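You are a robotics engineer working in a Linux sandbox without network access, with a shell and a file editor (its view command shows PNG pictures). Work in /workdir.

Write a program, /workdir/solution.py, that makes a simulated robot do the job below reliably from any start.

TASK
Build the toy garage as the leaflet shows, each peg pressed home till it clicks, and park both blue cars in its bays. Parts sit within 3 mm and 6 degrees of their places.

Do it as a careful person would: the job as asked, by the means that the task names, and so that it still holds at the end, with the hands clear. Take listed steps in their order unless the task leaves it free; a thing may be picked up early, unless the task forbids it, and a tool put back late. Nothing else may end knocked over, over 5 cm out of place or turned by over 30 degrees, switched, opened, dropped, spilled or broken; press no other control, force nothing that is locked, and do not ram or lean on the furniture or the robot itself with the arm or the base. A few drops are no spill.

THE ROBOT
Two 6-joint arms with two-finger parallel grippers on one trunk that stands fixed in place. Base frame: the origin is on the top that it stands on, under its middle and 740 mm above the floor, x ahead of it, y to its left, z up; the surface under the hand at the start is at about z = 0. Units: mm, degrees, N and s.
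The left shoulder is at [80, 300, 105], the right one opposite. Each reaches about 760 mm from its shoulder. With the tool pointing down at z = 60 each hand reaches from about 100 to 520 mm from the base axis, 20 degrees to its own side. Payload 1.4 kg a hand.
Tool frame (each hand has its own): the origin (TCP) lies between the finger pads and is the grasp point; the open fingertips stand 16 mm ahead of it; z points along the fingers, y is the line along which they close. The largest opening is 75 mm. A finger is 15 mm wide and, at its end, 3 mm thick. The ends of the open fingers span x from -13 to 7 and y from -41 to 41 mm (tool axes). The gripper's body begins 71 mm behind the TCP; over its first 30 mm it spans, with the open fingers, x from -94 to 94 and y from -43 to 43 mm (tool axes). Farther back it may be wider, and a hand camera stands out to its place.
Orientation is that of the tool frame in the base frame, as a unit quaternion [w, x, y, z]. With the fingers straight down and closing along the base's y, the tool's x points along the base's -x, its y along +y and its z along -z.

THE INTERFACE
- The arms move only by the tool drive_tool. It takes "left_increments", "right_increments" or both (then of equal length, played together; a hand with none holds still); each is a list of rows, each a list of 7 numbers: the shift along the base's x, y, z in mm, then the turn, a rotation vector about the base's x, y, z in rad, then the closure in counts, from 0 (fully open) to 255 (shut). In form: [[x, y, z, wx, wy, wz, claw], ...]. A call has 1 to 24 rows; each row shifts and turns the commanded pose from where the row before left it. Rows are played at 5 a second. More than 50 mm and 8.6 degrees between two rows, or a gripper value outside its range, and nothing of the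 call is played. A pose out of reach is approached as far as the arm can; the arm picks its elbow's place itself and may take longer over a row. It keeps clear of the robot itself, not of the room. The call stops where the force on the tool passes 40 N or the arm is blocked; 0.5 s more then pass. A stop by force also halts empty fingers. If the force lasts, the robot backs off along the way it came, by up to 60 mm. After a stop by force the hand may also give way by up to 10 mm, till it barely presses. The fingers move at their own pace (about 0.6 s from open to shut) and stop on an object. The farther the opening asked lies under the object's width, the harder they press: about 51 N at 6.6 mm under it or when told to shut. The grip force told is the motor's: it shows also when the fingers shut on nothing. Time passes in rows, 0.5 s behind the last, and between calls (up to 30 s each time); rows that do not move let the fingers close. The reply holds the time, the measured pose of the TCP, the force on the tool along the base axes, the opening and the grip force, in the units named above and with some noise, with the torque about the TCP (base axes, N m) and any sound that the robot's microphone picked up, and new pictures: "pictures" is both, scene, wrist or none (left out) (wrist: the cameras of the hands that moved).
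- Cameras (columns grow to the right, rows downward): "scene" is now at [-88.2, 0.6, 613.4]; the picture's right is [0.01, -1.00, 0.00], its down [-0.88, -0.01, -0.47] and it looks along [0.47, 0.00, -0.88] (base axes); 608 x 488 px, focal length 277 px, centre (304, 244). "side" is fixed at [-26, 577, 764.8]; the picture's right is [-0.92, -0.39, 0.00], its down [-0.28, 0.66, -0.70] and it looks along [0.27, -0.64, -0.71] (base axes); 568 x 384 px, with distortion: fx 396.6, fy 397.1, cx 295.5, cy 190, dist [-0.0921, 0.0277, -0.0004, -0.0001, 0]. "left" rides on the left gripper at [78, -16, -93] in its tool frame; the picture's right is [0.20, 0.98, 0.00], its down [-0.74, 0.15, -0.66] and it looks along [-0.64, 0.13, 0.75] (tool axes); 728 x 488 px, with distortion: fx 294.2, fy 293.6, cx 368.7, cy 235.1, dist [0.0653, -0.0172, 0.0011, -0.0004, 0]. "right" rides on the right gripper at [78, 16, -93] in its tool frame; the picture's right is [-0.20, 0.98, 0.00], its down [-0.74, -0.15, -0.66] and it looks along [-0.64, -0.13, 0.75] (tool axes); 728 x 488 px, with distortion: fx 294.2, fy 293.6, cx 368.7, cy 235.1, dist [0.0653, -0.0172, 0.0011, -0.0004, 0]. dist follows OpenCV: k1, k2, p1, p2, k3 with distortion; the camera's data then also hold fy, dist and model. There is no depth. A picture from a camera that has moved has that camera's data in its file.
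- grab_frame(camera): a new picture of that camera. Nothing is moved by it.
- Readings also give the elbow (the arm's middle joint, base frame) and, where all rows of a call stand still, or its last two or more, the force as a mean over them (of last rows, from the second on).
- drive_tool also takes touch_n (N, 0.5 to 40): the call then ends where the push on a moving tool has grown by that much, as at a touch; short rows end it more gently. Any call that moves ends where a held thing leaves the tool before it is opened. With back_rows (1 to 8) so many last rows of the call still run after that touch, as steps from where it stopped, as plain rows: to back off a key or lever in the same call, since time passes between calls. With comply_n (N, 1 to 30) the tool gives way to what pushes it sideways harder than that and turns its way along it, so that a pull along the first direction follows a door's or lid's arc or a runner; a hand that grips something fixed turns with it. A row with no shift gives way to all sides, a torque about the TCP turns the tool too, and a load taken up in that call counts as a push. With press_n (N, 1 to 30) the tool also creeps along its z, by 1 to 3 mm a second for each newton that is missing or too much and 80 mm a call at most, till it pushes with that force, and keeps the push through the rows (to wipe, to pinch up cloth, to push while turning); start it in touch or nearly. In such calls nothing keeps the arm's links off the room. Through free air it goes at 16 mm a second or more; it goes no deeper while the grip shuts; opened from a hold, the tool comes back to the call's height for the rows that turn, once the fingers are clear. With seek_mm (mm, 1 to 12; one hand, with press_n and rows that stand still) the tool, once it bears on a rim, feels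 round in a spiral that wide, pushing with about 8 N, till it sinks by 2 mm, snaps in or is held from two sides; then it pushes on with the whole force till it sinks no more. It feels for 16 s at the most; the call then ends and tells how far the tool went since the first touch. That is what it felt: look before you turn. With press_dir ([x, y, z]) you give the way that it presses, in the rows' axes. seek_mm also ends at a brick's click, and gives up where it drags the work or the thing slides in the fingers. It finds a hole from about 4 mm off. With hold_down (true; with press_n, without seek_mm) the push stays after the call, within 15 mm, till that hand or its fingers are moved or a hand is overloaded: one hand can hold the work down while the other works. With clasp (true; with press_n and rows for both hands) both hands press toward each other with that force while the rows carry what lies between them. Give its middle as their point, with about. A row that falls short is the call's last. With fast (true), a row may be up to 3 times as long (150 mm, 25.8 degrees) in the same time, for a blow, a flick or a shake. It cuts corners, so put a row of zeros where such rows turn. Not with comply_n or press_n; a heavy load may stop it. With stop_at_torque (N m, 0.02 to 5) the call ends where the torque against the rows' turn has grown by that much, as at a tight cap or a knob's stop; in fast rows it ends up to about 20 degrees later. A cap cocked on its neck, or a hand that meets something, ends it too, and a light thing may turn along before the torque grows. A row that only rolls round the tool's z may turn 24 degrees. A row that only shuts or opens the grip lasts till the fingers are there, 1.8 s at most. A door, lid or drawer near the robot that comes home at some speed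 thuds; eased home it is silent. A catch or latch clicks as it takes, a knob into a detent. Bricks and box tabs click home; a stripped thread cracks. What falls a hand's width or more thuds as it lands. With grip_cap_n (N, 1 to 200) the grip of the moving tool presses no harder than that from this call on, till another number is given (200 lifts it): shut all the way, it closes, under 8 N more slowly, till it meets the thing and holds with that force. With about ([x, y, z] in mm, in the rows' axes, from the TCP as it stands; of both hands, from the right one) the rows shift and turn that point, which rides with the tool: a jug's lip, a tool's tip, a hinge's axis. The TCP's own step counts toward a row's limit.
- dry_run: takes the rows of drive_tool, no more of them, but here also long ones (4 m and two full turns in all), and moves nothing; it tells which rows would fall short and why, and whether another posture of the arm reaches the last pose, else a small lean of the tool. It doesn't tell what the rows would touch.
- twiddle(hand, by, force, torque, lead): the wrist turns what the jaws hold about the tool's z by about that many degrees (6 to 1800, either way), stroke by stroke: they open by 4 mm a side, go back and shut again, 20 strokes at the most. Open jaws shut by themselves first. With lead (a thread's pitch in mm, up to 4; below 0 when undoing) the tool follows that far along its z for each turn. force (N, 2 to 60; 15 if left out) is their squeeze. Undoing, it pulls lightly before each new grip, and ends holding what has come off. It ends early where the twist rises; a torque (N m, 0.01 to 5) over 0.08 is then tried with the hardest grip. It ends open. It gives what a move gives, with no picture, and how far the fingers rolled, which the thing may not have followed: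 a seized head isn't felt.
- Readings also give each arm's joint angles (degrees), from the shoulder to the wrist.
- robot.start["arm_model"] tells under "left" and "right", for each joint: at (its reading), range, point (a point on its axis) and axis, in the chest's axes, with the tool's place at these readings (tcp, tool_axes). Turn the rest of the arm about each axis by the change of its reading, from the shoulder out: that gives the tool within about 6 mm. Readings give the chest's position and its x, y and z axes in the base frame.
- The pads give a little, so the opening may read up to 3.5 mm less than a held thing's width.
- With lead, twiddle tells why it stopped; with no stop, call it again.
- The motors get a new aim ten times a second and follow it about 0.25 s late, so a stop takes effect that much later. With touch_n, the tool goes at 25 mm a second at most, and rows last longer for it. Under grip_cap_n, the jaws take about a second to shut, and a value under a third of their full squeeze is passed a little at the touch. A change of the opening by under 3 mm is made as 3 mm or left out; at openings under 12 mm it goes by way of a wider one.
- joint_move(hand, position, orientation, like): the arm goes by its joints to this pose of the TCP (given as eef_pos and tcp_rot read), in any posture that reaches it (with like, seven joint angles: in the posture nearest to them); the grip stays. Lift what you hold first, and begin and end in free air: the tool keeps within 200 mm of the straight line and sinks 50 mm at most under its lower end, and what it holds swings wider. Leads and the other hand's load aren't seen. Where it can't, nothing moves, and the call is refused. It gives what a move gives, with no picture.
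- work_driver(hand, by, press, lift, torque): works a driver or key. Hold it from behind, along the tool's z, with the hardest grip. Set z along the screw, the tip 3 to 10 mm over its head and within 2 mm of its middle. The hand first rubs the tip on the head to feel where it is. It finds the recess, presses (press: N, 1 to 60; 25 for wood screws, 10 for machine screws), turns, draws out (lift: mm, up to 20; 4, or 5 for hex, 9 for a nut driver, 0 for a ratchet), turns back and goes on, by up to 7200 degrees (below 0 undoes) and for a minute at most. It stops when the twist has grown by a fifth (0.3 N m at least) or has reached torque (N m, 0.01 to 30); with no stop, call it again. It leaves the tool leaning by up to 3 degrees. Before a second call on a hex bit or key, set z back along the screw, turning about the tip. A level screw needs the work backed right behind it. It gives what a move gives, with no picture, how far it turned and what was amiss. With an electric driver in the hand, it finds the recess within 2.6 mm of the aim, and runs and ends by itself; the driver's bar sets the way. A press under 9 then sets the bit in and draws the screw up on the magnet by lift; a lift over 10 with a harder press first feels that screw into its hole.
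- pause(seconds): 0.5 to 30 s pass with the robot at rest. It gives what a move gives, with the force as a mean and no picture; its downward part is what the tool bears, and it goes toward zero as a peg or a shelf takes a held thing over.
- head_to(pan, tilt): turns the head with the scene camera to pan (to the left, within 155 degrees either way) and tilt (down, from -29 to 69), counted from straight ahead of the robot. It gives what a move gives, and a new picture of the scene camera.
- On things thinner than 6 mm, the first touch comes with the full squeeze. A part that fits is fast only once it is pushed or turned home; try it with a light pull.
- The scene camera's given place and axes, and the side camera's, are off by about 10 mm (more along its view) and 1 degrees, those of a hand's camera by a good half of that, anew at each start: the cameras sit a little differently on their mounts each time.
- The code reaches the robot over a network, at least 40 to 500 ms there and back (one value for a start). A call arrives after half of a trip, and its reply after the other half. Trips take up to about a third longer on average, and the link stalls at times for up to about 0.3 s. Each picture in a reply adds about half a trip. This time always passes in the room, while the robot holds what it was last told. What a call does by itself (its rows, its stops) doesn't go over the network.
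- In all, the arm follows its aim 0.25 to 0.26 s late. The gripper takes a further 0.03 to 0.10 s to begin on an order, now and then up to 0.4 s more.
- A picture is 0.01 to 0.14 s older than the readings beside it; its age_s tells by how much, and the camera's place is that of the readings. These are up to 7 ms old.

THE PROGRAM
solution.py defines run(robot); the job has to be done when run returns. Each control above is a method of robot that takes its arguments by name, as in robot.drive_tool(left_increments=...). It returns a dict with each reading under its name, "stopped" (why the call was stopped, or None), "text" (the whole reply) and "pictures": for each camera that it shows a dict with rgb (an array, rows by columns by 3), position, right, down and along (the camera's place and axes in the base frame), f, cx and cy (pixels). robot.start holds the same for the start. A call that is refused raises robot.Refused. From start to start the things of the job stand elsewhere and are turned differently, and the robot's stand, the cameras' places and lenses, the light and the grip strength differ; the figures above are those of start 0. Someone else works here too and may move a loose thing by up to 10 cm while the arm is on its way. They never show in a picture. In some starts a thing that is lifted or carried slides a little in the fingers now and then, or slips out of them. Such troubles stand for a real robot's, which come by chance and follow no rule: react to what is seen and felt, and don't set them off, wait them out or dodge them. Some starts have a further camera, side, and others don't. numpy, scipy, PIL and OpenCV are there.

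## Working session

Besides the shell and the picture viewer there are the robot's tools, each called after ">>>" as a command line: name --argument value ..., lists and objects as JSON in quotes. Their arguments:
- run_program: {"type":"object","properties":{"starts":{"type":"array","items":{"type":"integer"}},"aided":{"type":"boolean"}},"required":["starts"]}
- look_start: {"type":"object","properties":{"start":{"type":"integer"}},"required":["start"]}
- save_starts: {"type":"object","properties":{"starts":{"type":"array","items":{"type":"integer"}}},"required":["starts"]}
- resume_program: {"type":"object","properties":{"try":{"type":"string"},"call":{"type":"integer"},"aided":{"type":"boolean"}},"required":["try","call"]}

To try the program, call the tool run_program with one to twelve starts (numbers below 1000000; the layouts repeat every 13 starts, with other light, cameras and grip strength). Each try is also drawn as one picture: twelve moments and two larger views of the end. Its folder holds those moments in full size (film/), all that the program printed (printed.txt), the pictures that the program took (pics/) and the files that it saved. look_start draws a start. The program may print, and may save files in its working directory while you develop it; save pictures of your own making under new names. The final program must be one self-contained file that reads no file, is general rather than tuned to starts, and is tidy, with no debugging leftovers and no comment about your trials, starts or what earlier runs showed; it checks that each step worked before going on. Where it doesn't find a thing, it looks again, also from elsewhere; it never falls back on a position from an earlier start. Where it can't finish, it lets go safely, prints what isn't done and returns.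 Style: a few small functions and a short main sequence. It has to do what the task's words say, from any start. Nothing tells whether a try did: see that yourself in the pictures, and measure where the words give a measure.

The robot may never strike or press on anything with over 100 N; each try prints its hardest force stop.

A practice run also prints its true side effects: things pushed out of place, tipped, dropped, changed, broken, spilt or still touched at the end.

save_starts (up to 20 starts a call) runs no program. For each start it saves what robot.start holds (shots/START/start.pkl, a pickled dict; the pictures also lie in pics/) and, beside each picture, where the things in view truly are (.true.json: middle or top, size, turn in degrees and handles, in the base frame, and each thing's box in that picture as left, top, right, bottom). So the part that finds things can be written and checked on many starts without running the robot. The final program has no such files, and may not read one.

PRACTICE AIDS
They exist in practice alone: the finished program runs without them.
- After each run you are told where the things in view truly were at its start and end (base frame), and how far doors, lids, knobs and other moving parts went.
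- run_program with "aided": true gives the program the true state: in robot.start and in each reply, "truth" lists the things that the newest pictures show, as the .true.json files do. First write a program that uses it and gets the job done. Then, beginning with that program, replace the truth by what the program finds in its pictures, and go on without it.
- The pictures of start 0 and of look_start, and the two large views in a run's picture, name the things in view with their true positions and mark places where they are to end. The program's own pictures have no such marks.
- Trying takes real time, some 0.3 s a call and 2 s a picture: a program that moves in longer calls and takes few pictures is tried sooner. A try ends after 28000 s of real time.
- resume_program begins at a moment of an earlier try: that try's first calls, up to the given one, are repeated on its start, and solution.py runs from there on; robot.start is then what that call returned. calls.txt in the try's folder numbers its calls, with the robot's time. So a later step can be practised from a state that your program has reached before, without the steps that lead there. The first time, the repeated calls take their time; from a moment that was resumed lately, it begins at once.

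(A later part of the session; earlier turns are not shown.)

```bash
cd /workdir && wc -l src/* && ls dev tmp runs | head -150
```

```text
    90 src/a_geom.py
   203 src/b_parts.py
   222 src/c_arm.py
   272 src/d_view.py
   159 src/e_find.py
   167 src/f_room.py
   160 src/g_plan.py
   180 src/h_survey.py
   476 src/i_skills.py
    87 src/j_main.py
  2016 total
dev:
__pycache__
brief.sh
cam.py
core.py
drv.py
dv.py
full.py
geo.py
kin.py
mis.sh
models.py
moved.py
pecks.py
plan.py
plot.py
q1.py
q2.py
q3.py
q4.py
q5.py
q6.py
q7.py
seg.sh
sim.py
t1.py
t10.py
t11.py
t12.py
t13.py
t14.py
t15.py
t16.py
t17.py
t18.py
t19.py
t2.py
t20.py
t21.py
t22.py
t3.py
t30.py
t31.py
t32.py
t33.py
t34.py
t35.py
t36.py
t37.py
t38.py
t4.py
t5.py
t6.py
t7.py
t8.py
t9.py
t_a.py
t_b.py
t_c.py
t_d.py
t_e.py
t_f.py
t_g.py
t_h.py
t_i.py
u1.py
u10.py
u11.py
u2.py
u3.py
u4.py
u5.py
u6.py
u7.py
u8.py
u9.py
w1.py
w2.py
w3.py
w4.py
w5.py
w5.sh
w6.py
w7.py
w8.py
why.py

runs:
002_start12
003_start0
004_start0
005_start0
005_start11
005_start2
005_start6
006_start0
007_start0
008_start0
008_start11
009_start0
010_start0
010_start1
010_start11
010_start12
010_start2
010_start3
010_start4
010_start5
010_start6
010_start7
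010_start8
010_start9
011_start0
012_start0
013_start0
014_start0
014_start13
015_start13
016_start0
017_start0
018_start0
018_start2
018_start9
019_start0
020_start9
021_start9
022_start1
022_start10
022_start11
022_start13
022_start2
022_start6
022_start8
023_start14
023_start15
023_start16
023_start17
023_start18
023_start19
023_start21
023_start22
023_start24
023_start25
024_start26
024_start28
024_start29
024_start31
024_start32
024_start33
024_start34
```

```bash
cd /workdir && cat src/g_plan.py
```

```text
# ---------------------------------------------------------------- choosing grasps

PLAY = 13  # by how much the fingers are wider than the part on their way in and out
BACK_OFF = shift(0, 0, -np.array([0, 20, 40, 60]))
HAND_OVER_COST = 5
SLIPS = twist([(1, 0, 1, 0, 1.5, 0), (-1, 0, 1, 0, -1.5, 0)])  # how a grasp may differ from its plan


def swept_balls(gap):
    """The hand's balls with the fingers open, and those of the fingers' ends when they are shut on the part."""
    return np.concatenate([hand_balls(gap), hand_balls(gap - PLAY)[..., np.r_[:22, 35:57], :]], -2)


class Grasps:
    """The ways to hold one kind of part: the tool's pose in the part's frame, the width and a cost."""

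    def __init__(self, shape):
        found = []
        for point, closing, width, cost in shape.grips:
            across = unit(np.cross(closing, (0, 0, -1) if abs(closing[Z]) < 0.5 else (0, 1, 0)))
            frame = shift(*point)
            frame[:3, :3] = np.c_[across, closing, np.cross(across, closing)]
            around = (frame @ turn(Y, np.arange(0, 360, 15))[:, None] @ turn(Z, [0, 180])).reshape(-1, 4, 4)
            for depth, extra in shape.depths:
                poses = around @ shift(0, 0, -depth)
                shut, wide = hand_balls(width + 1), hand_balls(min(width + PLAY, 75))
                fits = (shape.solids.distance(apply(poses, shut[:, :3])) - shut[:, 3]).min(1) > -0.2
                room = (shape.solids.distance(apply(poses[:, None] @ BACK_OFF, wide[:, :3])) - wide[:, 3]).min((1, 2))
                sights = unit(apply(poses, (78, 0, -93)) - shape.centre)
                end_on = np.maximum(0.7 - norm(shape.size * np.sqrt(1 - sights ** 2)) / norm(shape.size), 0)
                costs = cost + extra + np.maximum(4 - room, 0) / 3 + 12 * end_on
                found += [(poses[k], width, costs[k]) for k in np.flatnonzero(fits & (room > 0.8))]
        self.poses, self.widths, self.costs = map(np.array, zip(*found))
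        self.gaps, self.known_pairs = np.minimum(self.widths + PLAY, 75), None

    def meeting(self, pose, gap, among=slice(None)):
        """The cost of a hand-over between a hand at that pose and one with each of the grasps."""
        own, others = swept_balls(gap), inv(pose) @ self.poses[among]
        k = np.flatnonzero(others[:, Z, Z] < 0.5)
        balls = swept_balls(self.gaps[among][k])
        room = np.zeros(len(others))
        room[k] = apart(apply(others[k], balls[..., :3]), balls[..., 3], own[:, :3], own[:, 3]).min(1, initial=50)
        return np.where(room > 2.5, HAND_OVER_COST + (np.maximum(9 - room, 0) / 4) ** 2, np.inf)

    def pairs(self):
        if self.known_pairs is None:
            self.known_pairs = np.full((len(self.poses),) * 2, np.inf)
            for k, (pose, gap) in enumerate(zip(self.poses, self.gaps)):
                self.known_pairs[k, k:] = self.known_pairs[k:, k] = self.meeting(pose, gap, slice(k, None))
        return self.known_pairs


def squeeze(room, ample, scant):
    """The cost of having so little room: none if ample, steep under scant, and no way at all well under that."""
    return np.where(room > scant - 2.5, (np.maximum(ample - room, 0) / (ample - scant) * 1.5) ** 2
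                    + 3 * np.maximum(scant - room, 0) ** 2, np.inf)


def cramped(q):
    """The cost of being near the joints' limits somewhere on each way."""
    return squeeze(slack_of(q).min(-1), 9, 0.5)


def unsteady(q):
    """The cost of a straight way on which the joints have far to turn or the arm is nearly stretched."""
    turned = abs(q[..., -1, :] - q[..., 0, :]).sum(-1)
    return np.nan_to_num((np.maximum(turned - 45, 0) / 20) ** 2 + (np.maximum(60 - q[..., 0, 2], 0) / 18) ** 2)


def stop_costs(bench, arm, part, tools, gaps, floor):
    """The cost of coming to each of the tool poses with open fingers and of lifting from there."""
    strict = arm.solve(np.stack([tools, raised(tools, 13)], 1))
    costs = cramped(strict) + (1 + tools[:, Z, Z]) * 2
    k = np.flatnonzero(np.isfinite(costs))
    if len(k):
        q = arm.solve(np.concatenate([tools[k, None] @ BACK_OFF, raised(tools[k], 35)[:, None]], 1), LEAN)
        room = bench.clearance(arm, np.nan_to_num(q), hand_balls(gaps[k])[:, None], floor, part).min(1)
        costs[k] += squeeze(room, 8, 2.5) + unsteady(q[:, :4]) + np.where(slack_of(q).min(1) > -1.5, 0, np.inf)
    return costs, strict[:, 0]


def press_costs(arm, q, point):
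    """The cost of pushing down on the point from each posture: the more the arm gives, the higher."""
    frames = arm.frames(q)
    pressing = q + strain(frames, point, -25 * UPRIGHT)
    give = norm(arm.frames(pressing)[-1][..., :3, 3] - frames[-1][..., :3, 3])
    room = off_column(arm, *body_balls(arm, pressing, hand_balls(20))).min(-1)
    costs = (give / 55) ** 2 + (np.maximum(give - 85, 0) / 10) ** 2 + (np.maximum(35 - room, 0) / 12) ** 2
    return cramped(pressing[:, None] * 0.95) + np.nan_to_num(costs)


def seat_costs(bench, arm, part, seat, grasps, gaps):
    """The cost of bringing the part home with each grasp, for each of its turns that look alike."""
    poses = seat @ part.shape.turns[:, None]
    tools = (poses @ grasps).reshape(-1, 4, 4)
    costs, q = stop_costs(bench, arm, part, tools, np.tile(gaps, len(poses)), 4)
    if part.shape not in (CAR, DECK):
        socket = apply(seat, part.shape.socket)
        costs += press_costs(arm, q, socket)
        costs += (norm(apply(tools, (0, 0, 6))[:, :2] - socket[:2]) / max(12, part.shape.radius / 3)) ** 2
        fingers = hand_balls(np.tile(gaps, len(poses)) - PLAY)[:, :70]
        spare = (apply(tools, fingers[..., :3])[..., Z] - fingers[..., 3]).min(1) - socket[Z]
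        costs += squeeze(spare - bench.mishaps / 2, 8, 4.5)
    return costs.reshape(len(poses), -1)


def costs_to_go(bench, part, seat, hand_overs):
    """For each arm and grasp, the least cost of getting the part into the seat with up to so many hand-overs."""
    grasps = GRASPS[part.shape]
    costs = np.array([np.mean([seat_costs(bench, arm, part, seat, grasps.poses @ slip, grasps.gaps) for slip in SLIPS], 0).min(0)
                      for arm in bench.arms]) + 1.5 * grasps.costs
    for _ in range(hand_overs):
        costs = np.minimum(costs, (grasps.pairs() + costs[::-1, None]).min(2) + grasps.costs)
    return costs


def choose_pick(bench, parts, seat):
    """The best of the parts to take for the seat, the arm for it and the grasp's number."""
    grasps = GRASPS[parts[0].shape]
    picks = np.array([[stop_costs(bench, arm, part, part.pose @ grasps.poses, grasps.gaps, part.lowest)[0]
                       for arm in bench.arms] for part in parts])
    picks += bench.rng.random(picks.shape) * bench.mishaps
    for hand_overs in (0, 3):
        costs = picks + costs_to_go(bench, parts[0], seat, hand_overs)
        if costs.min() < HAND_OVER_COST + 2 or hand_overs and np.isfinite(costs.min()):
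            part, arm, number = np.unravel_index(costs.argmin(), costs.shape)
            return parts[part], bench.arms[arm], number
    raise Trouble(f'no way to take a {parts[0].shape.name} to its place')


def choose_hand_over(bench, part, costs):
    """Of the other hand's grasps with these costs: the best that both arms can meet at, with the giver's posture."""
    giver, taker, grasps = part.carrier, bench.other(part.carrier), GRASPS[part.shape]
    places = shift(*bench.rng.uniform([190, -130, 130], [400, 130, 290], (4000, 3)).T)
    places[:, :3, :3] = Rotation.random(len(places), bench.rng).as_matrix()
    places = places @ shift(*-part.shape.centre)
    giving = giver.solve((places @ inv(part.place))[:, None] @ BACK_OFF[[0, 3]])
    effort = cramped(giving) + unsteady(giving) + places[:, Z, 3] / 150
    effort += np.nan_to_num(abs(giving[:, 0] - giver.lagging).sum(1)) / 300
    places, giving, effort = (values[np.isfinite(effort)] for values in (places, giving, effort))
    best = (np.inf, None, None)
    for number in np.argsort(costs)[:12]:
        if costs[number] + effort.min(initial=np.inf) < best[0]:
            taking = taker.solve((places @ grasps.poses[number])[:, None] @ BACK_OFF[[0, 3]])
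            total = costs[number] + effort + cramped(taking) + unsteady(taking)
            for k in np.argsort(total)[:15]:
                if total[k] < best[0] and all(
                        bench.clearance(arm, q[k], hand, 60, part).min() > 20 for arm, q, hand in
                        ((giver, giving, bench.laden(giver)), (taker, taking, hand_balls(grasps.gaps[number])))):
                    middles, radii = body_balls(giver, giving[k, 0], hand_balls(giver.gap))
                    others, sizes = body_balls(taker, taking[k, 0], hand_balls(grasps.gaps[number]))
                    if min(apart(middles[-12:], radii[-12:], others, sizes).min(),
                           apart(others[-12:], sizes[-12:], middles, radii).min()) > 25:
                        best = (total[k], number, giving[k, 0])
    return best


GRASPS = {shape: Grasps(shape) for shape in (PUMP, PILLAR, DECK, RAMP, SIGN, LAMP, CAR, RAIL)}
```

```bash
cd /workdir && cat src/i_skills.py
```

```text
# ---------------------------------------------------------------- handling parts

HELD = np.array([3, 0.5, 3, 0.7, 4, 0.7])
STILL_HELD = np.array([0.7, 0.4, 0.7, 0.5, 1, 0.5])
SEEN_HELD = np.array([3, 2, 3, 1, 3, 1])
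RESTING = np.array([1, 1, 1, 0.7, 0.7, 1.5])
SLIDING = np.array([1.5, 1.5, 0.01, 0.01, 0.01, 1])
PARKED_CAR = np.array([3, 3, 0.5, 0.3, 0.3, 4])
ASTRAY = np.array([3, 3, 3, 0.6, 0.6, 0.6])


class Gone(Trouble):
    """A part is not where it was."""

    def __init__(self, part):
        super().__init__(f'a {part.shape.name} is not where it was')
        self.part = part


def agreement(found):
    """Above zero if the outlines were mostly found."""
    return sum((share - 0.45) * count for part, (share, count) in found.items() if part.shape not in TRAYS)


def bearings(bench, view, marks, rough=False):
    """Corrects the reckoning of the arm that took the view, and the marks' places, by the best of several fits.

    Returns the share found of each mark's outline, and the number of samples looked for.
    """
    shown = [part for part in marks if view.shows(apply(part.pose, part.shape.points[:60])).mean() > 0.1]
    doubts = {part: FIXED if part.carrier else SLIDING if part.shape in (BASE, *TRAYS) else RESTING for part in shown}
    solid, places, fits = [part for part in shown if part.shape not in TRAYS] or shown, [part.place for part in shown], []

    def restore(slack, fitted=places):
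        view.place(slack)
        for part, place in zip(shown, fitted):
            part.place = place

    def fit(slack, reaches, spread=None):
        restore(slack)
        if spread:
            align(view, solid, spread)
        found = adjust([view], doubts, bench.parts, reaches, slack=ASTRAY)
        close, sought = sum(Sighting(view, part, bench.parts, 2).closeness for part in solid)
        fits.append(((close - norm(view.slack / ASTRAY) ** 2 / 6) / (sought + 1), found, view.slack, [part.place for part in shown]))

    if not shown:
        return {}
    fit(np.zeros(6), (6, 4, 2.5, 2))
    fit(np.zeros(6), (20, 14, 9, 6, 4, 2.5, 2))
    if rough:
        fit(np.zeros(6), (12, 8, 5, 3, 2), [5, 5, 5, 1, 1, 1])
    for nearer in (-6, 6):
        fit(max(fits, key=first)[2] + np.r_[nearer * view.arm.camera[:3, Z], 0, 0, 0], (14, 9, 6, 4, 2.5, 2))
    _, found, slack, fitted = max(fits, key=first)
    restore(slack, fitted)
    dbg_view(bench, view, found)  #dbg
    if agreement(found) > 0:
        view.arm.drift, places = view.tool @ inv(view.arm.pose) @ view.arm.drift, fitted
    restore(np.zeros(6), places)
    return found


def check_load(bench, arm, views=(), doubts=STILL_HELD):
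    """Finds how the part sits in the hand, from the views or else from a new one of the hand's own camera."""
    load, views, spread = arm.load, views or [bench.look(arm)], HELD
    if any(view.arm is arm for view in views):
        slid = load.place @ arm.grasp
        load.place = twist(np.r_[slid[:3, 3], rotvec(slid)] * [1, 0, 1, 0, 1, 0]) @ inv(arm.grasp)
    else:
        doubts = spread = SEEN_HELD
    fit = arm.gap > 1.5 and track(views, load, doubts, spread, bench.parts)
    dbg_load(bench, arm, views, fit)  #dbg
    if fit < 0.4:
        raise Gone(load)


def opening(bench, arm, tool, gap):
    """How wide to open for a grasp: wider than needed, where there is room for it."""
    q, other = arm.solve(tool @ BACK_OFF, LEAN), bench.other(arm).lagging
    room = np.array([bench.clearance(arm, q, hand_balls(gap + 6 * k), 0, other=other).min() for k in range(6)])
    return min(75, gap + 6 * max(0, (np.minimum.accumulate(room) > min(room[0], 2.5) - 0.5).sum() - 3))


def sight(bench, arm, part, marks, rough):
    """Makes sure where the part lies from the hand that is to take it."""
    view = bench.look(arm)
    found = bearings(bench, view, marks, rough)
    if part.carrier:
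        if agreement(found) < 0 and found[part][1] > 25:
            track([view], part, SEEN_HELD, SEEN_HELD * [1, 1, 1, 1, 3, 1], bench.parts)
            raise Trouble(f'the {arm.name} hand does not see what it is to take')
    elif track([view], part, LOOSE / 2, LOOSE, bench.parts) < 0.5:
        raise Gone(part)
    for mark, (share, count) in found.items():
        if count > 80 and share < 0.2 and mark.shape in KIT and mark is not part and not bench.mishaps:
            raise Gone(mark.carrier or mark)


def take(bench, arm, part, number, marks):
    """Brings the open hand round the part, looking twice on the way, and shuts it."""
    grasps = GRASPS[part.shape]
    grasp, width, arm.leeway = grasps.poses[number], grasps.widths[number], grasps.gaps[number]
    arm.open(opening(bench, arm, part.pose @ grasp, arm.leeway))
    dbg('  open', arm.gap, arm.leeway)  #dbg
    bench.travel(arm, arm.solve(part.pose @ grasp @ BACK_OFF[3], LEAN), min(part.lowest, 4))
    for rough, ahead, allowed in ((True, BACK_OFF[1], 4), (False, EYE, 2.5)):
        sight(bench, arm, part, marks, rough)
        if not rough:
            arm.settle(part.pose @ grasp @ BACK_OFF[1], (0, 0, 10), [2.5, 2.5, 4, 4, 4, 4], tries=2)
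        arm.line(part.pose @ grasp @ ahead)
        dbg('  line', six(inv(part.pose @ grasp @ ahead) @ arm.pose), arm.force)  #dbg
        if norm(arm.force) > TOUCH and norm((inv(part.pose @ grasp @ ahead) @ arm.pose)[:3, 3]) > allowed + 1.5:
            arm.line(arm.pose @ BACK_OFF[2], must=False)
            raise Trouble(f'the {arm.name} hand has met something')
    arm.settle(part.pose @ grasp, (0, 0, 5), [1.5, 1.5, 1.5, 3, 3, 3])
    dbg('  at grasp', six(inv(part.pose @ grasp) @ arm.pose), arm.force)  #dbg
    arm.relax()
    place = inv(arm.pose) @ part.pose
    arm.shut()
    dbg('  gap', arm.gap, width, arm.force)  #dbg
    if not max(1.5, 0.6 * width - 1) < arm.gap < width + 3:
        let_go(arm)
        raise Trouble(f'the {arm.name} hand has missed') if part.carrier else Gone(part)
    arm.load, arm.grasp, part.carrier, part.place = part, grasp, arm, place


def let_go(arm):
    """Opens the hand a little and draws it back."""
    arm.load = None
    arm.open(arm.leeway)
    arm.line(arm.pose @ BACK_OFF[3], must=False)


def fetch(bench, shape, seat):
    """Picks up whichever loose part of that kind suits the seat best, but first one that lies on the garage."""
    loose = [part for part in bench.parts if part.shape is shape and not part.carrier]
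    if not loose:
        raise Trouble(f'no {shape.name} is to be seen')
    part, arm, number = choose_pick(bench, [part for part in loose if part.lowest > 10] or loose, bench.base.pose @ seat)
    dbg('pick', part.shape.name, part.centre, arm.name, number, (part.pose @ GRASPS[part.shape].poses[number])[:3, 2])  #dbg
    bench.park(bench.other(arm))
    part.source = part.pose
    marks = [mark for mark in bench.parts if norm(mark.centre - part.centre) < max(130, mark.shape.radius + 30)]
    take(bench, arm, part, number, marks)
    arm.line(raised(arm.pose, 35), must=False)
    check_load(bench, arm, doubts=HELD / 2)
    return part


def hand_over(bench, part, number, posture):
    giver, taker = part.carrier, bench.other(part.carrier)
    dbg('hand over', number, posture)  #dbg
    bench.park(taker)
    bench.travel(giver, posture)
    check_load(bench, giver)
    take(bench, taker, part, number, [part])
    let_go(giver)
    bench.park(giver)
    check_load(bench, taker, doubts=HELD / 2)


def pass_on(bench, part, seat):
    """Passes the part from hand to hand till it is held so that it can be seated. Returns the seat, turned to suit."""
    for hand_overs in (3, 2, 1, 0):
        arm = part.carrier
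        direct = seat_costs(bench, arm, part, bench.base.pose @ seat, inv(part.place)[None], np.array([arm.leeway]))[:, 0]
        dbg('  direct', arm.name, direct)  #dbg
        if direct.min() < HAND_OVER_COST + 1 or not hand_overs:
            break
        costs = costs_to_go(bench, part, bench.base.pose @ seat, hand_overs - 1)[int(arm is bench.arms[0])]
        costs += GRASPS[part.shape].meeting(inv(part.place), arm.leeway) + bench.rng.random(len(costs)) * bench.mishaps
        cost, number, posture = choose_hand_over(bench, part, costs)
        dbg('  via', costs.min(), cost)  #dbg
        if cost >= direct.min():
            break
        hand_over(bench, part, number, posture)
    if not np.isfinite(direct.min()):
        set_aside(bench, part.carrier)
        raise Gone(part)
    return seat @ part.shape.turns[direct.argmin()]


def set_aside(bench, arm):
    """Lays what the hand holds back where it came from or on a free spot near it, if need be as it hangs."""
    part, count = arm.load, 2000
    hanging = shift(*-part.centre[:2], -part.lowest) @ part.pose
    kinds = bench.rng.integers(len(part.shape.rests) + 1, size=count)
    spots = bench.rng.uniform([130, bench.middle - 420, 4], [430, bench.middle + 420, 4], (count, 3))
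    poses = shift(*spots.T) @ turn(Z, bench.rng.uniform(0, 360, count)) @ np.array([hanging, *part.shape.rests])[kinds]
    poses[0], kinds[0] = raised(part.source, 2), 1
    costs = norm(poses[:, :3, 3] - part.source[:3, 3]) / 100 + 20 * (kinds == 0)
    for other in bench.parts:
        if other is not part:
            room = np.minimum(other.shape.solids.distance(apply(inv(other.pose) @ poses, part.shape.points[:90])).min(1),
                              part.shape.solids.distance(apply(inv(poses) @ other.pose, other.shape.points[:40])).min(1))
            costs += 10 * np.maximum((1.5 if other.shape in TRAYS else 12) - room, 0)
    corners = apply(poses, part.shape.box)
    feet = np.min([norm(corners[..., :2] - a.foot[:2, 3]).min(1) - 100 for a in bench.arms], 0)
    costs += 10 * np.maximum(20 - np.minimum(feet, bench.room.distance(apply(poses, part.shape.points[:90])).min(1)), 0) * (
        np.arange(count) > 0)
    tools = poses @ inv(part.place)
    costs += stop_costs(bench, arm, part, tools, np.full(count, arm.leeway), 2)[0]
    if not np.isfinite(costs.min()):
        raise Trouble(f'there is no room to lay the {part.shape.name} down')
    bench.park(bench.other(arm))
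    bench.travel(arm, arm.solve(raised(tools[costs.argmin()], 35), LEAN))
    for height in range(20, -10, -4):
        if arm.force[Z] < 3:
            arm.line(raised(tools[costs.argmin()], height), must=False)
    arm.relax()
    part.attach(None)
    let_go(arm)


def push(arm, tool, point, forces):
    """Pushes ever harder, straight down, from that pose of the tool. Tells whether something has snapped home."""
    q = arm.solve(tool)
    try:
        for force in forces:
            if 'snap' not in arm.heard:
                arm.drive([q + arm.sag + strain(arm.frames(q), apply(tool, point), -force * UPRIGHT)], 2)
                dbg('  press', force, apply(arm.pose, point) - apply(tool, point), arm.force)  #dbg
    except Trouble as stop:
        print(stop)
    arm.drive([q + arm.sag])
    return 'snap' in arm.heard


PEG_HEIGHT = {PUMP: 9, PILLAR: 10, DECK: 12, RAMP: 9, SIGN: 9, LAMP: 9, RAIL: 8, CAR: 2}
STAND_OFF = 3
SHOULDER = np.eye(6)[1]


class Seating:
    """Bringing a held part into its seat. bias: by how much the seat is taken to be off where it is seen."""

    def __init__(self, bench, part, seat):
        self.bench, self.part, self.seat, self.arm, self.bias = bench, part, seat, part.carrier, np.zeros(3)
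        self.contact, self.lookers = PEG_HEIGHT[part.shape], [self.arm]
        self.marks = [p for p in bench.parts if bench.base in (p, p.carrier) and (p.place[Z, 3] > 80) == (seat[Z, 3] > 85)]

    @property
    def home(self):
        """The tool's pose when the part is seated."""
        return shift(*self.bias) @ self.bench.base.pose @ self.seat @ inv(self.part.place)

    @property
    def point(self):
        """The socket, in the tool's frame."""
        return apply(self.part.place, self.part.shape.socket)

    @property
    def socket(self):
        return apply(self.arm.pose, self.point)

    @property
    def off(self):
        """How far the socket is from its place."""
        return self.socket - apply(self.home, self.point)

    def look(self, rough=False):
        views = [self.bench.look(arm) for arm in self.lookers]
        views = [view for view in views if agreement(bearings(self.bench, view, self.marks, rough)) > 5]
        if not views:
            raise Gone(self.bench.base)
        check_load(self.bench, self.arm, views[-1:])
        if len(views) > 1:
            self.cross_check(*views)
        dbg('  off', self.off, rotvec(self.arm.pose @ inv(self.home)))  #dbg

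    def cross_check(self, watching, own):
        """Puts the socket where the two views agree, each counting little along its own line of sight."""
        seen, others = Part(self.part.shape, self.part.pose), [part for part in self.bench.parts if part is not self.part]
        fit = track([watching], seen, ASTRAY, ASTRAY, others)
        if fit > 0.55:
            sights = unit(np.array([view.pose[:3, 3] for view in (watching, own)]) - self.socket)
            theirs, mine = np.eye(3) - 0.95 * sights[:, None] * sights[..., None]
            miss = apply(seen.pose, self.part.shape.socket) - self.socket
            self.arm.drift = shift(*np.linalg.solve(theirs + mine, theirs @ miss)) @ self.arm.drift
            dbg('      cross', round(fit, 2), miss, np.linalg.solve(theirs + mine, theirs @ miss))  #dbg
        dbg_load(self.bench, self.arm, [watching], fit)  #dbg

    def call_watcher(self):
        """Has the other hand look on from another side; for the deck, which hides its seat, that hand alone looks."""
        bench, watcher, socket = self.bench, self.bench.other(self.arm), self.socket
        postures, costs = bench.outlooks(watcher, socket, 30, self.arm.lagging)
        if len(postures):
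            watcher.open(75)
            lens, cameras = bench.look(watcher), watcher.frames(postures)[-1] @ watcher.camera
            around = bench.rng.permutation(np.concatenate([apply(mark.pose, mark.shape.points) for mark in self.marks]))
            around = around[norm(around - socket) < self.part.shape.radius + 70]
            points = np.r_[apply(self.part.pose, self.part.shape.points[:50]), around[:50]]
            framed = lens.free[lens.index(apply(inv(cameras), points))] > 160
            own = unit(apply(self.arm.pose, self.arm.camera[:3, 3]) - socket)
            costs += 3 * (unit(cameras[:, :3, 3] - socket) @ own) ** 2 + abs(postures - watcher.lagging).sum(1) / 400
            costs -= bench.clearance(watcher, postures, bench.laden(watcher), -50, other=self.arm.lagging) / 8
            costs -= 12 * framed.mean(1)
            best = min(np.argsort(costs)[:120], key=lambda k: costs[k] - 12 * (
                framed[k] & bench.unhidden(self.arm, points, cameras[k, :3, 3])).mean())
            dbg('  watcher', len(postures), cameras[best, :3, 3] - socket, framed[best].mean(), bench.unhidden(self.arm, points, cameras[best, :3, 3]).mean())  #dbg
            bench.travel(watcher, postures[best], 30)
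            self.lookers = [watcher] if self.part.shape is DECK else [watcher, self.arm]

    def approach(self):
        """Comes to stand just over the seat; the ramp comes from the side, to keep off the deck."""
        aside = shift(*self.bench.base.pose[:3, X] * 16 * (self.part.shape is RAMP))
        self.bench.travel(self.arm, self.arm.solve(aside @ raised(self.home, self.contact + 28), LEAN))
        if self.part.shape is DECK or self.bench.mishaps:
            self.call_watcher()
        self.look(rough=True)
        self.arm.line(raised(self.home, self.contact + STAND_OFF + 2.5))

    def lift(self):
        """Takes the part off whatever it touches."""
        self.arm.line(raised(self.arm.pose, max(self.contact + STAND_OFF + 2 - self.off[Z], 4)))

    def aim(self):
        """Lines the socket up on the arc that the shoulder alone will take it. Returns its rise per degree."""
        if self.off[Z] < self.contact + 1 or self.arm.force[Z] > TOUCH:
            self.lift()
        arc = jacobian(self.arm.frames(self.arm.lagging), self.socket)[1]
        slant, lean = arc[:2] / arc[Z], min(2, 55 / self.part.shape.radius)
        goal = shift(*slant * (STAND_OFF + self.contact * (self.part.shape is CAR)), self.contact + STAND_OFF) @ self.home
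        self.arm.settle(goal, self.point, [0.45, 0.45, 1.5, 1.3 * lean, 1.3 * lean, 0.8 * lean], slant, 4)
        dbg('  aimed', self.bias, self.off, rotvec(self.arm.pose @ inv(self.home)))  #dbg
        return arc[Z]

    def lower(self, height):
        """Aims, then brings the socket down toward that height by the shoulder."""
        arm, rise = self.arm, self.aim()
        strokes = np.linspace(0, (height - self.off[Z]) / rise, 5)[:, None]
        arm.drive(arm.q + arm.sag + SHOULDER * (arm.friction(arm.q) + strokes), 2)
        dbg('  pecked', self.off, arm.force)  #dbg

    def jiggle(self):
        """Rubs the part round on what it has landed on, and looks where that has left it."""
        arm = self.arm
        circle = turn(Z, np.arange(0, 720, 45))[:, :3, X] * min(2.2, 1 + 0.3 * arm.force[Z])
        arm.drive([*[arm.aim + strain(arm.frames(arm.q), self.socket, force) for force in circle], arm.aim])
        dbg('  jiggled', self.off, arm.force)  #dbg
        if self.off[Z] > self.contact - 4:
            self.look()

    def press(self):
        """Pushes the part down its peg. Tells whether it is home: the deck, which has no catch, when it is low enough."""
        self.bias = self.bias + (self.off - np.clip(self.off, -0.7, 0.7)) * [1, 1, 0]
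        self.arm.line(self.home)
        dbg('  down', self.off, self.arm.force)  #dbg
        if self.part.shape is DECK:
            push(self.arm, self.home, self.point, (6, 12))
            self.look()
            return (self.off + self.bias)[Z] < 4 and norm(rotvec(self.arm.pose @ inv(self.home))) < 2.5
        return push(self.arm, self.home, self.point, (10, 17, 22, 27, 31))

    def search(self, tries):
        """Tries where the peg most likely is, by what is seen and by where the part has landed so far."""
        sight = unit(apply(self.lookers[-1].pose, self.lookers[-1].camera[:3, 3]) - self.socket)
        pegs = self.bench.rng.normal(size=(2000, 4)) @ np.r_[0.6 * np.eye(3), [1.7 / len(self.lookers) * sight]]
        near, odds = abs(pegs[:, None, :2] - pegs[:300, :2]).max(2) < 0.9, np.ones(len(pegs))
        for k in range(tries):
            self.bias = np.average(pegs, 0, odds * near[:, (odds @ near).argmax()]) * (k > 0)
            self.look()
            self.lower(self.contact - 6)
            misses = [self.off + self.bias - pegs]
            if self.off[Z] > self.contact - 4:
                self.jiggle()
                misses.append(self.off + self.bias - pegs)
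            if self.off[Z] < self.contact - 3 and self.press():
                return True
            odds *= np.where(abs(np.array(misses)[..., :2]).max(2).min(0) < 1, 0.25, 1)
            odds *= np.exp(-(misses[-1][:, Z] - self.contact) ** 2 / 2) + 0.05
            self.lift()
        return False

    def press_home(self):
        self.approach()
        if self.lookers == [self.arm]:
            if self.search(2):
                return
            self.arm.line(raised(self.arm.pose, 6))
            self.call_watcher()
            self.look(rough=True)
        if not self.search(6):
            raise Trouble(f'the {self.part.shape.name} does not go home')

    def set_down(self):
        self.approach()
        self.look()
        self.lower(-2)
        self.arm.relax()


def check_car(bench, view, car, seat):
    """Counts the car as parked if it is seen to stand well within its bay."""
    bearings(bench, view, [part for part in bench.parts if part.carrier is bench.base and part.shape is not CAR
                           and part.place[Z, 3] > 80], True)
    car.carrier, car.place = bench.base, seat
    fit = track([view], car, PARKED_CAR, PARKED_CAR, bench.parts)
    off = inv(seat) @ car.place
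    dbg('  parked', fit, six(off))  #dbg
    if fit < 0.5 or norm(off[:2, 3]) > 2.2 or norm(rotvec(off)) > 4.5:
        car.attach(None)
        raise Gone(car) if fit < 0.5 else Trouble('a car stands askew')
    car.place = seat


def mount(bench, shape, seat):
    """Brings one part of that kind into the seat."""
    part = next((arm.load for arm in bench.arms if arm.load), None) or fetch(bench, shape, seat)
    seat = pass_on(bench, part, seat)
    arm, seating = part.carrier, Seating(bench, part, seat)
    dbg('seat', arm.name, seating.home[:3, 2], six(inv(part.place)))  #dbg
    arm.heard = ''
    try:
        seating.set_down() if shape is CAR else seating.press_home()
    except Trouble:
        if 'snap' not in arm.heard:
            raise
    if shape is CAR:
        part.attach(None)
        let_go(arm)
        check_car(bench, bench.look(arm), part, seat)
    else:
        part.carrier, part.place = bench.base, seat
        let_go(arm)


def refind_base(bench):
    """Looks for the base again, with all that is built on it."""
    base, views = bench.base, []
    top = max([90] + [part.centre[Z] + part.shape.size[Z] / 2 for part in bench.parts if part.carrier is base])
    for target in apply(base.pose, [(90, 0, 14), (0, 50, 14), (0, -50, 14), (-60, 0, 14)]):
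        views += look_anywhere(bench, target, views, top)
    cue = next((part for part in bench.parts if part.shape is DECK and part.carrier is base), base)
    local = inv(base.pose) @ cue.pose
    found = candidates(views, cue.shape, cue.centre - 220, cue.centre + 220, local[Z, 3])
    if not found or found[0][0] < 0.4:
        raise Trouble('the base is not to be seen')
    place = max(found[0][1].place @ turn(Z, [0, 180]), key=lambda pose: pose[:3, X] @ cue.pose[:3, X]) @ inv(local)
    base.place = raised(place, -place[Z, 3])
    adjust(views, {cue: FIXED, base: FLAT}, bench.parts, (12, 8, 5, 3, 2), slack=ASTRAY / 2)


def get_clear(bench, arm):
    """Draws a hand back that is close to something."""
    if bench.clearance(arm, arm.lagging[None], bench.laden(arm), other=bench.other(arm).lagging)[0] < 12:
        arm.line(raised(arm.pose, 25) if arm.load else arm.pose @ BACK_OFF[2], must=False)


def recover(bench, trouble):
    """Gets the hands free and the picture of the table right again."""
    gone = getattr(trouble, 'part', None)
    for arm in bench.arms:
        if arm.load:
            arm.drive(still=3)
            if arm.gap < 1.5:
                gone, arm.load = arm.load, None
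                gone.attach(None)
        if not arm.load and arm.claw == 255:
            arm.open(arm.leeway)
    for arm in sorted(bench.arms, key=lambda arm: bool(arm.load)):
        get_clear(bench, arm)
        if arm.load and (arm.load is gone or bench.mishaps % 3 == 0):
            set_aside(bench, arm)
    if gone is bench.base:
        refind_base(bench)
    elif gone in bench.parts:
        bench.parts.remove(gone)
    if missing(bench):
        search(bench, [], (gone or bench.base).centre * [1, 1, 0])
    for arm in bench.arms:
        if bench.other(arm).load:
            bench.park(arm)
```

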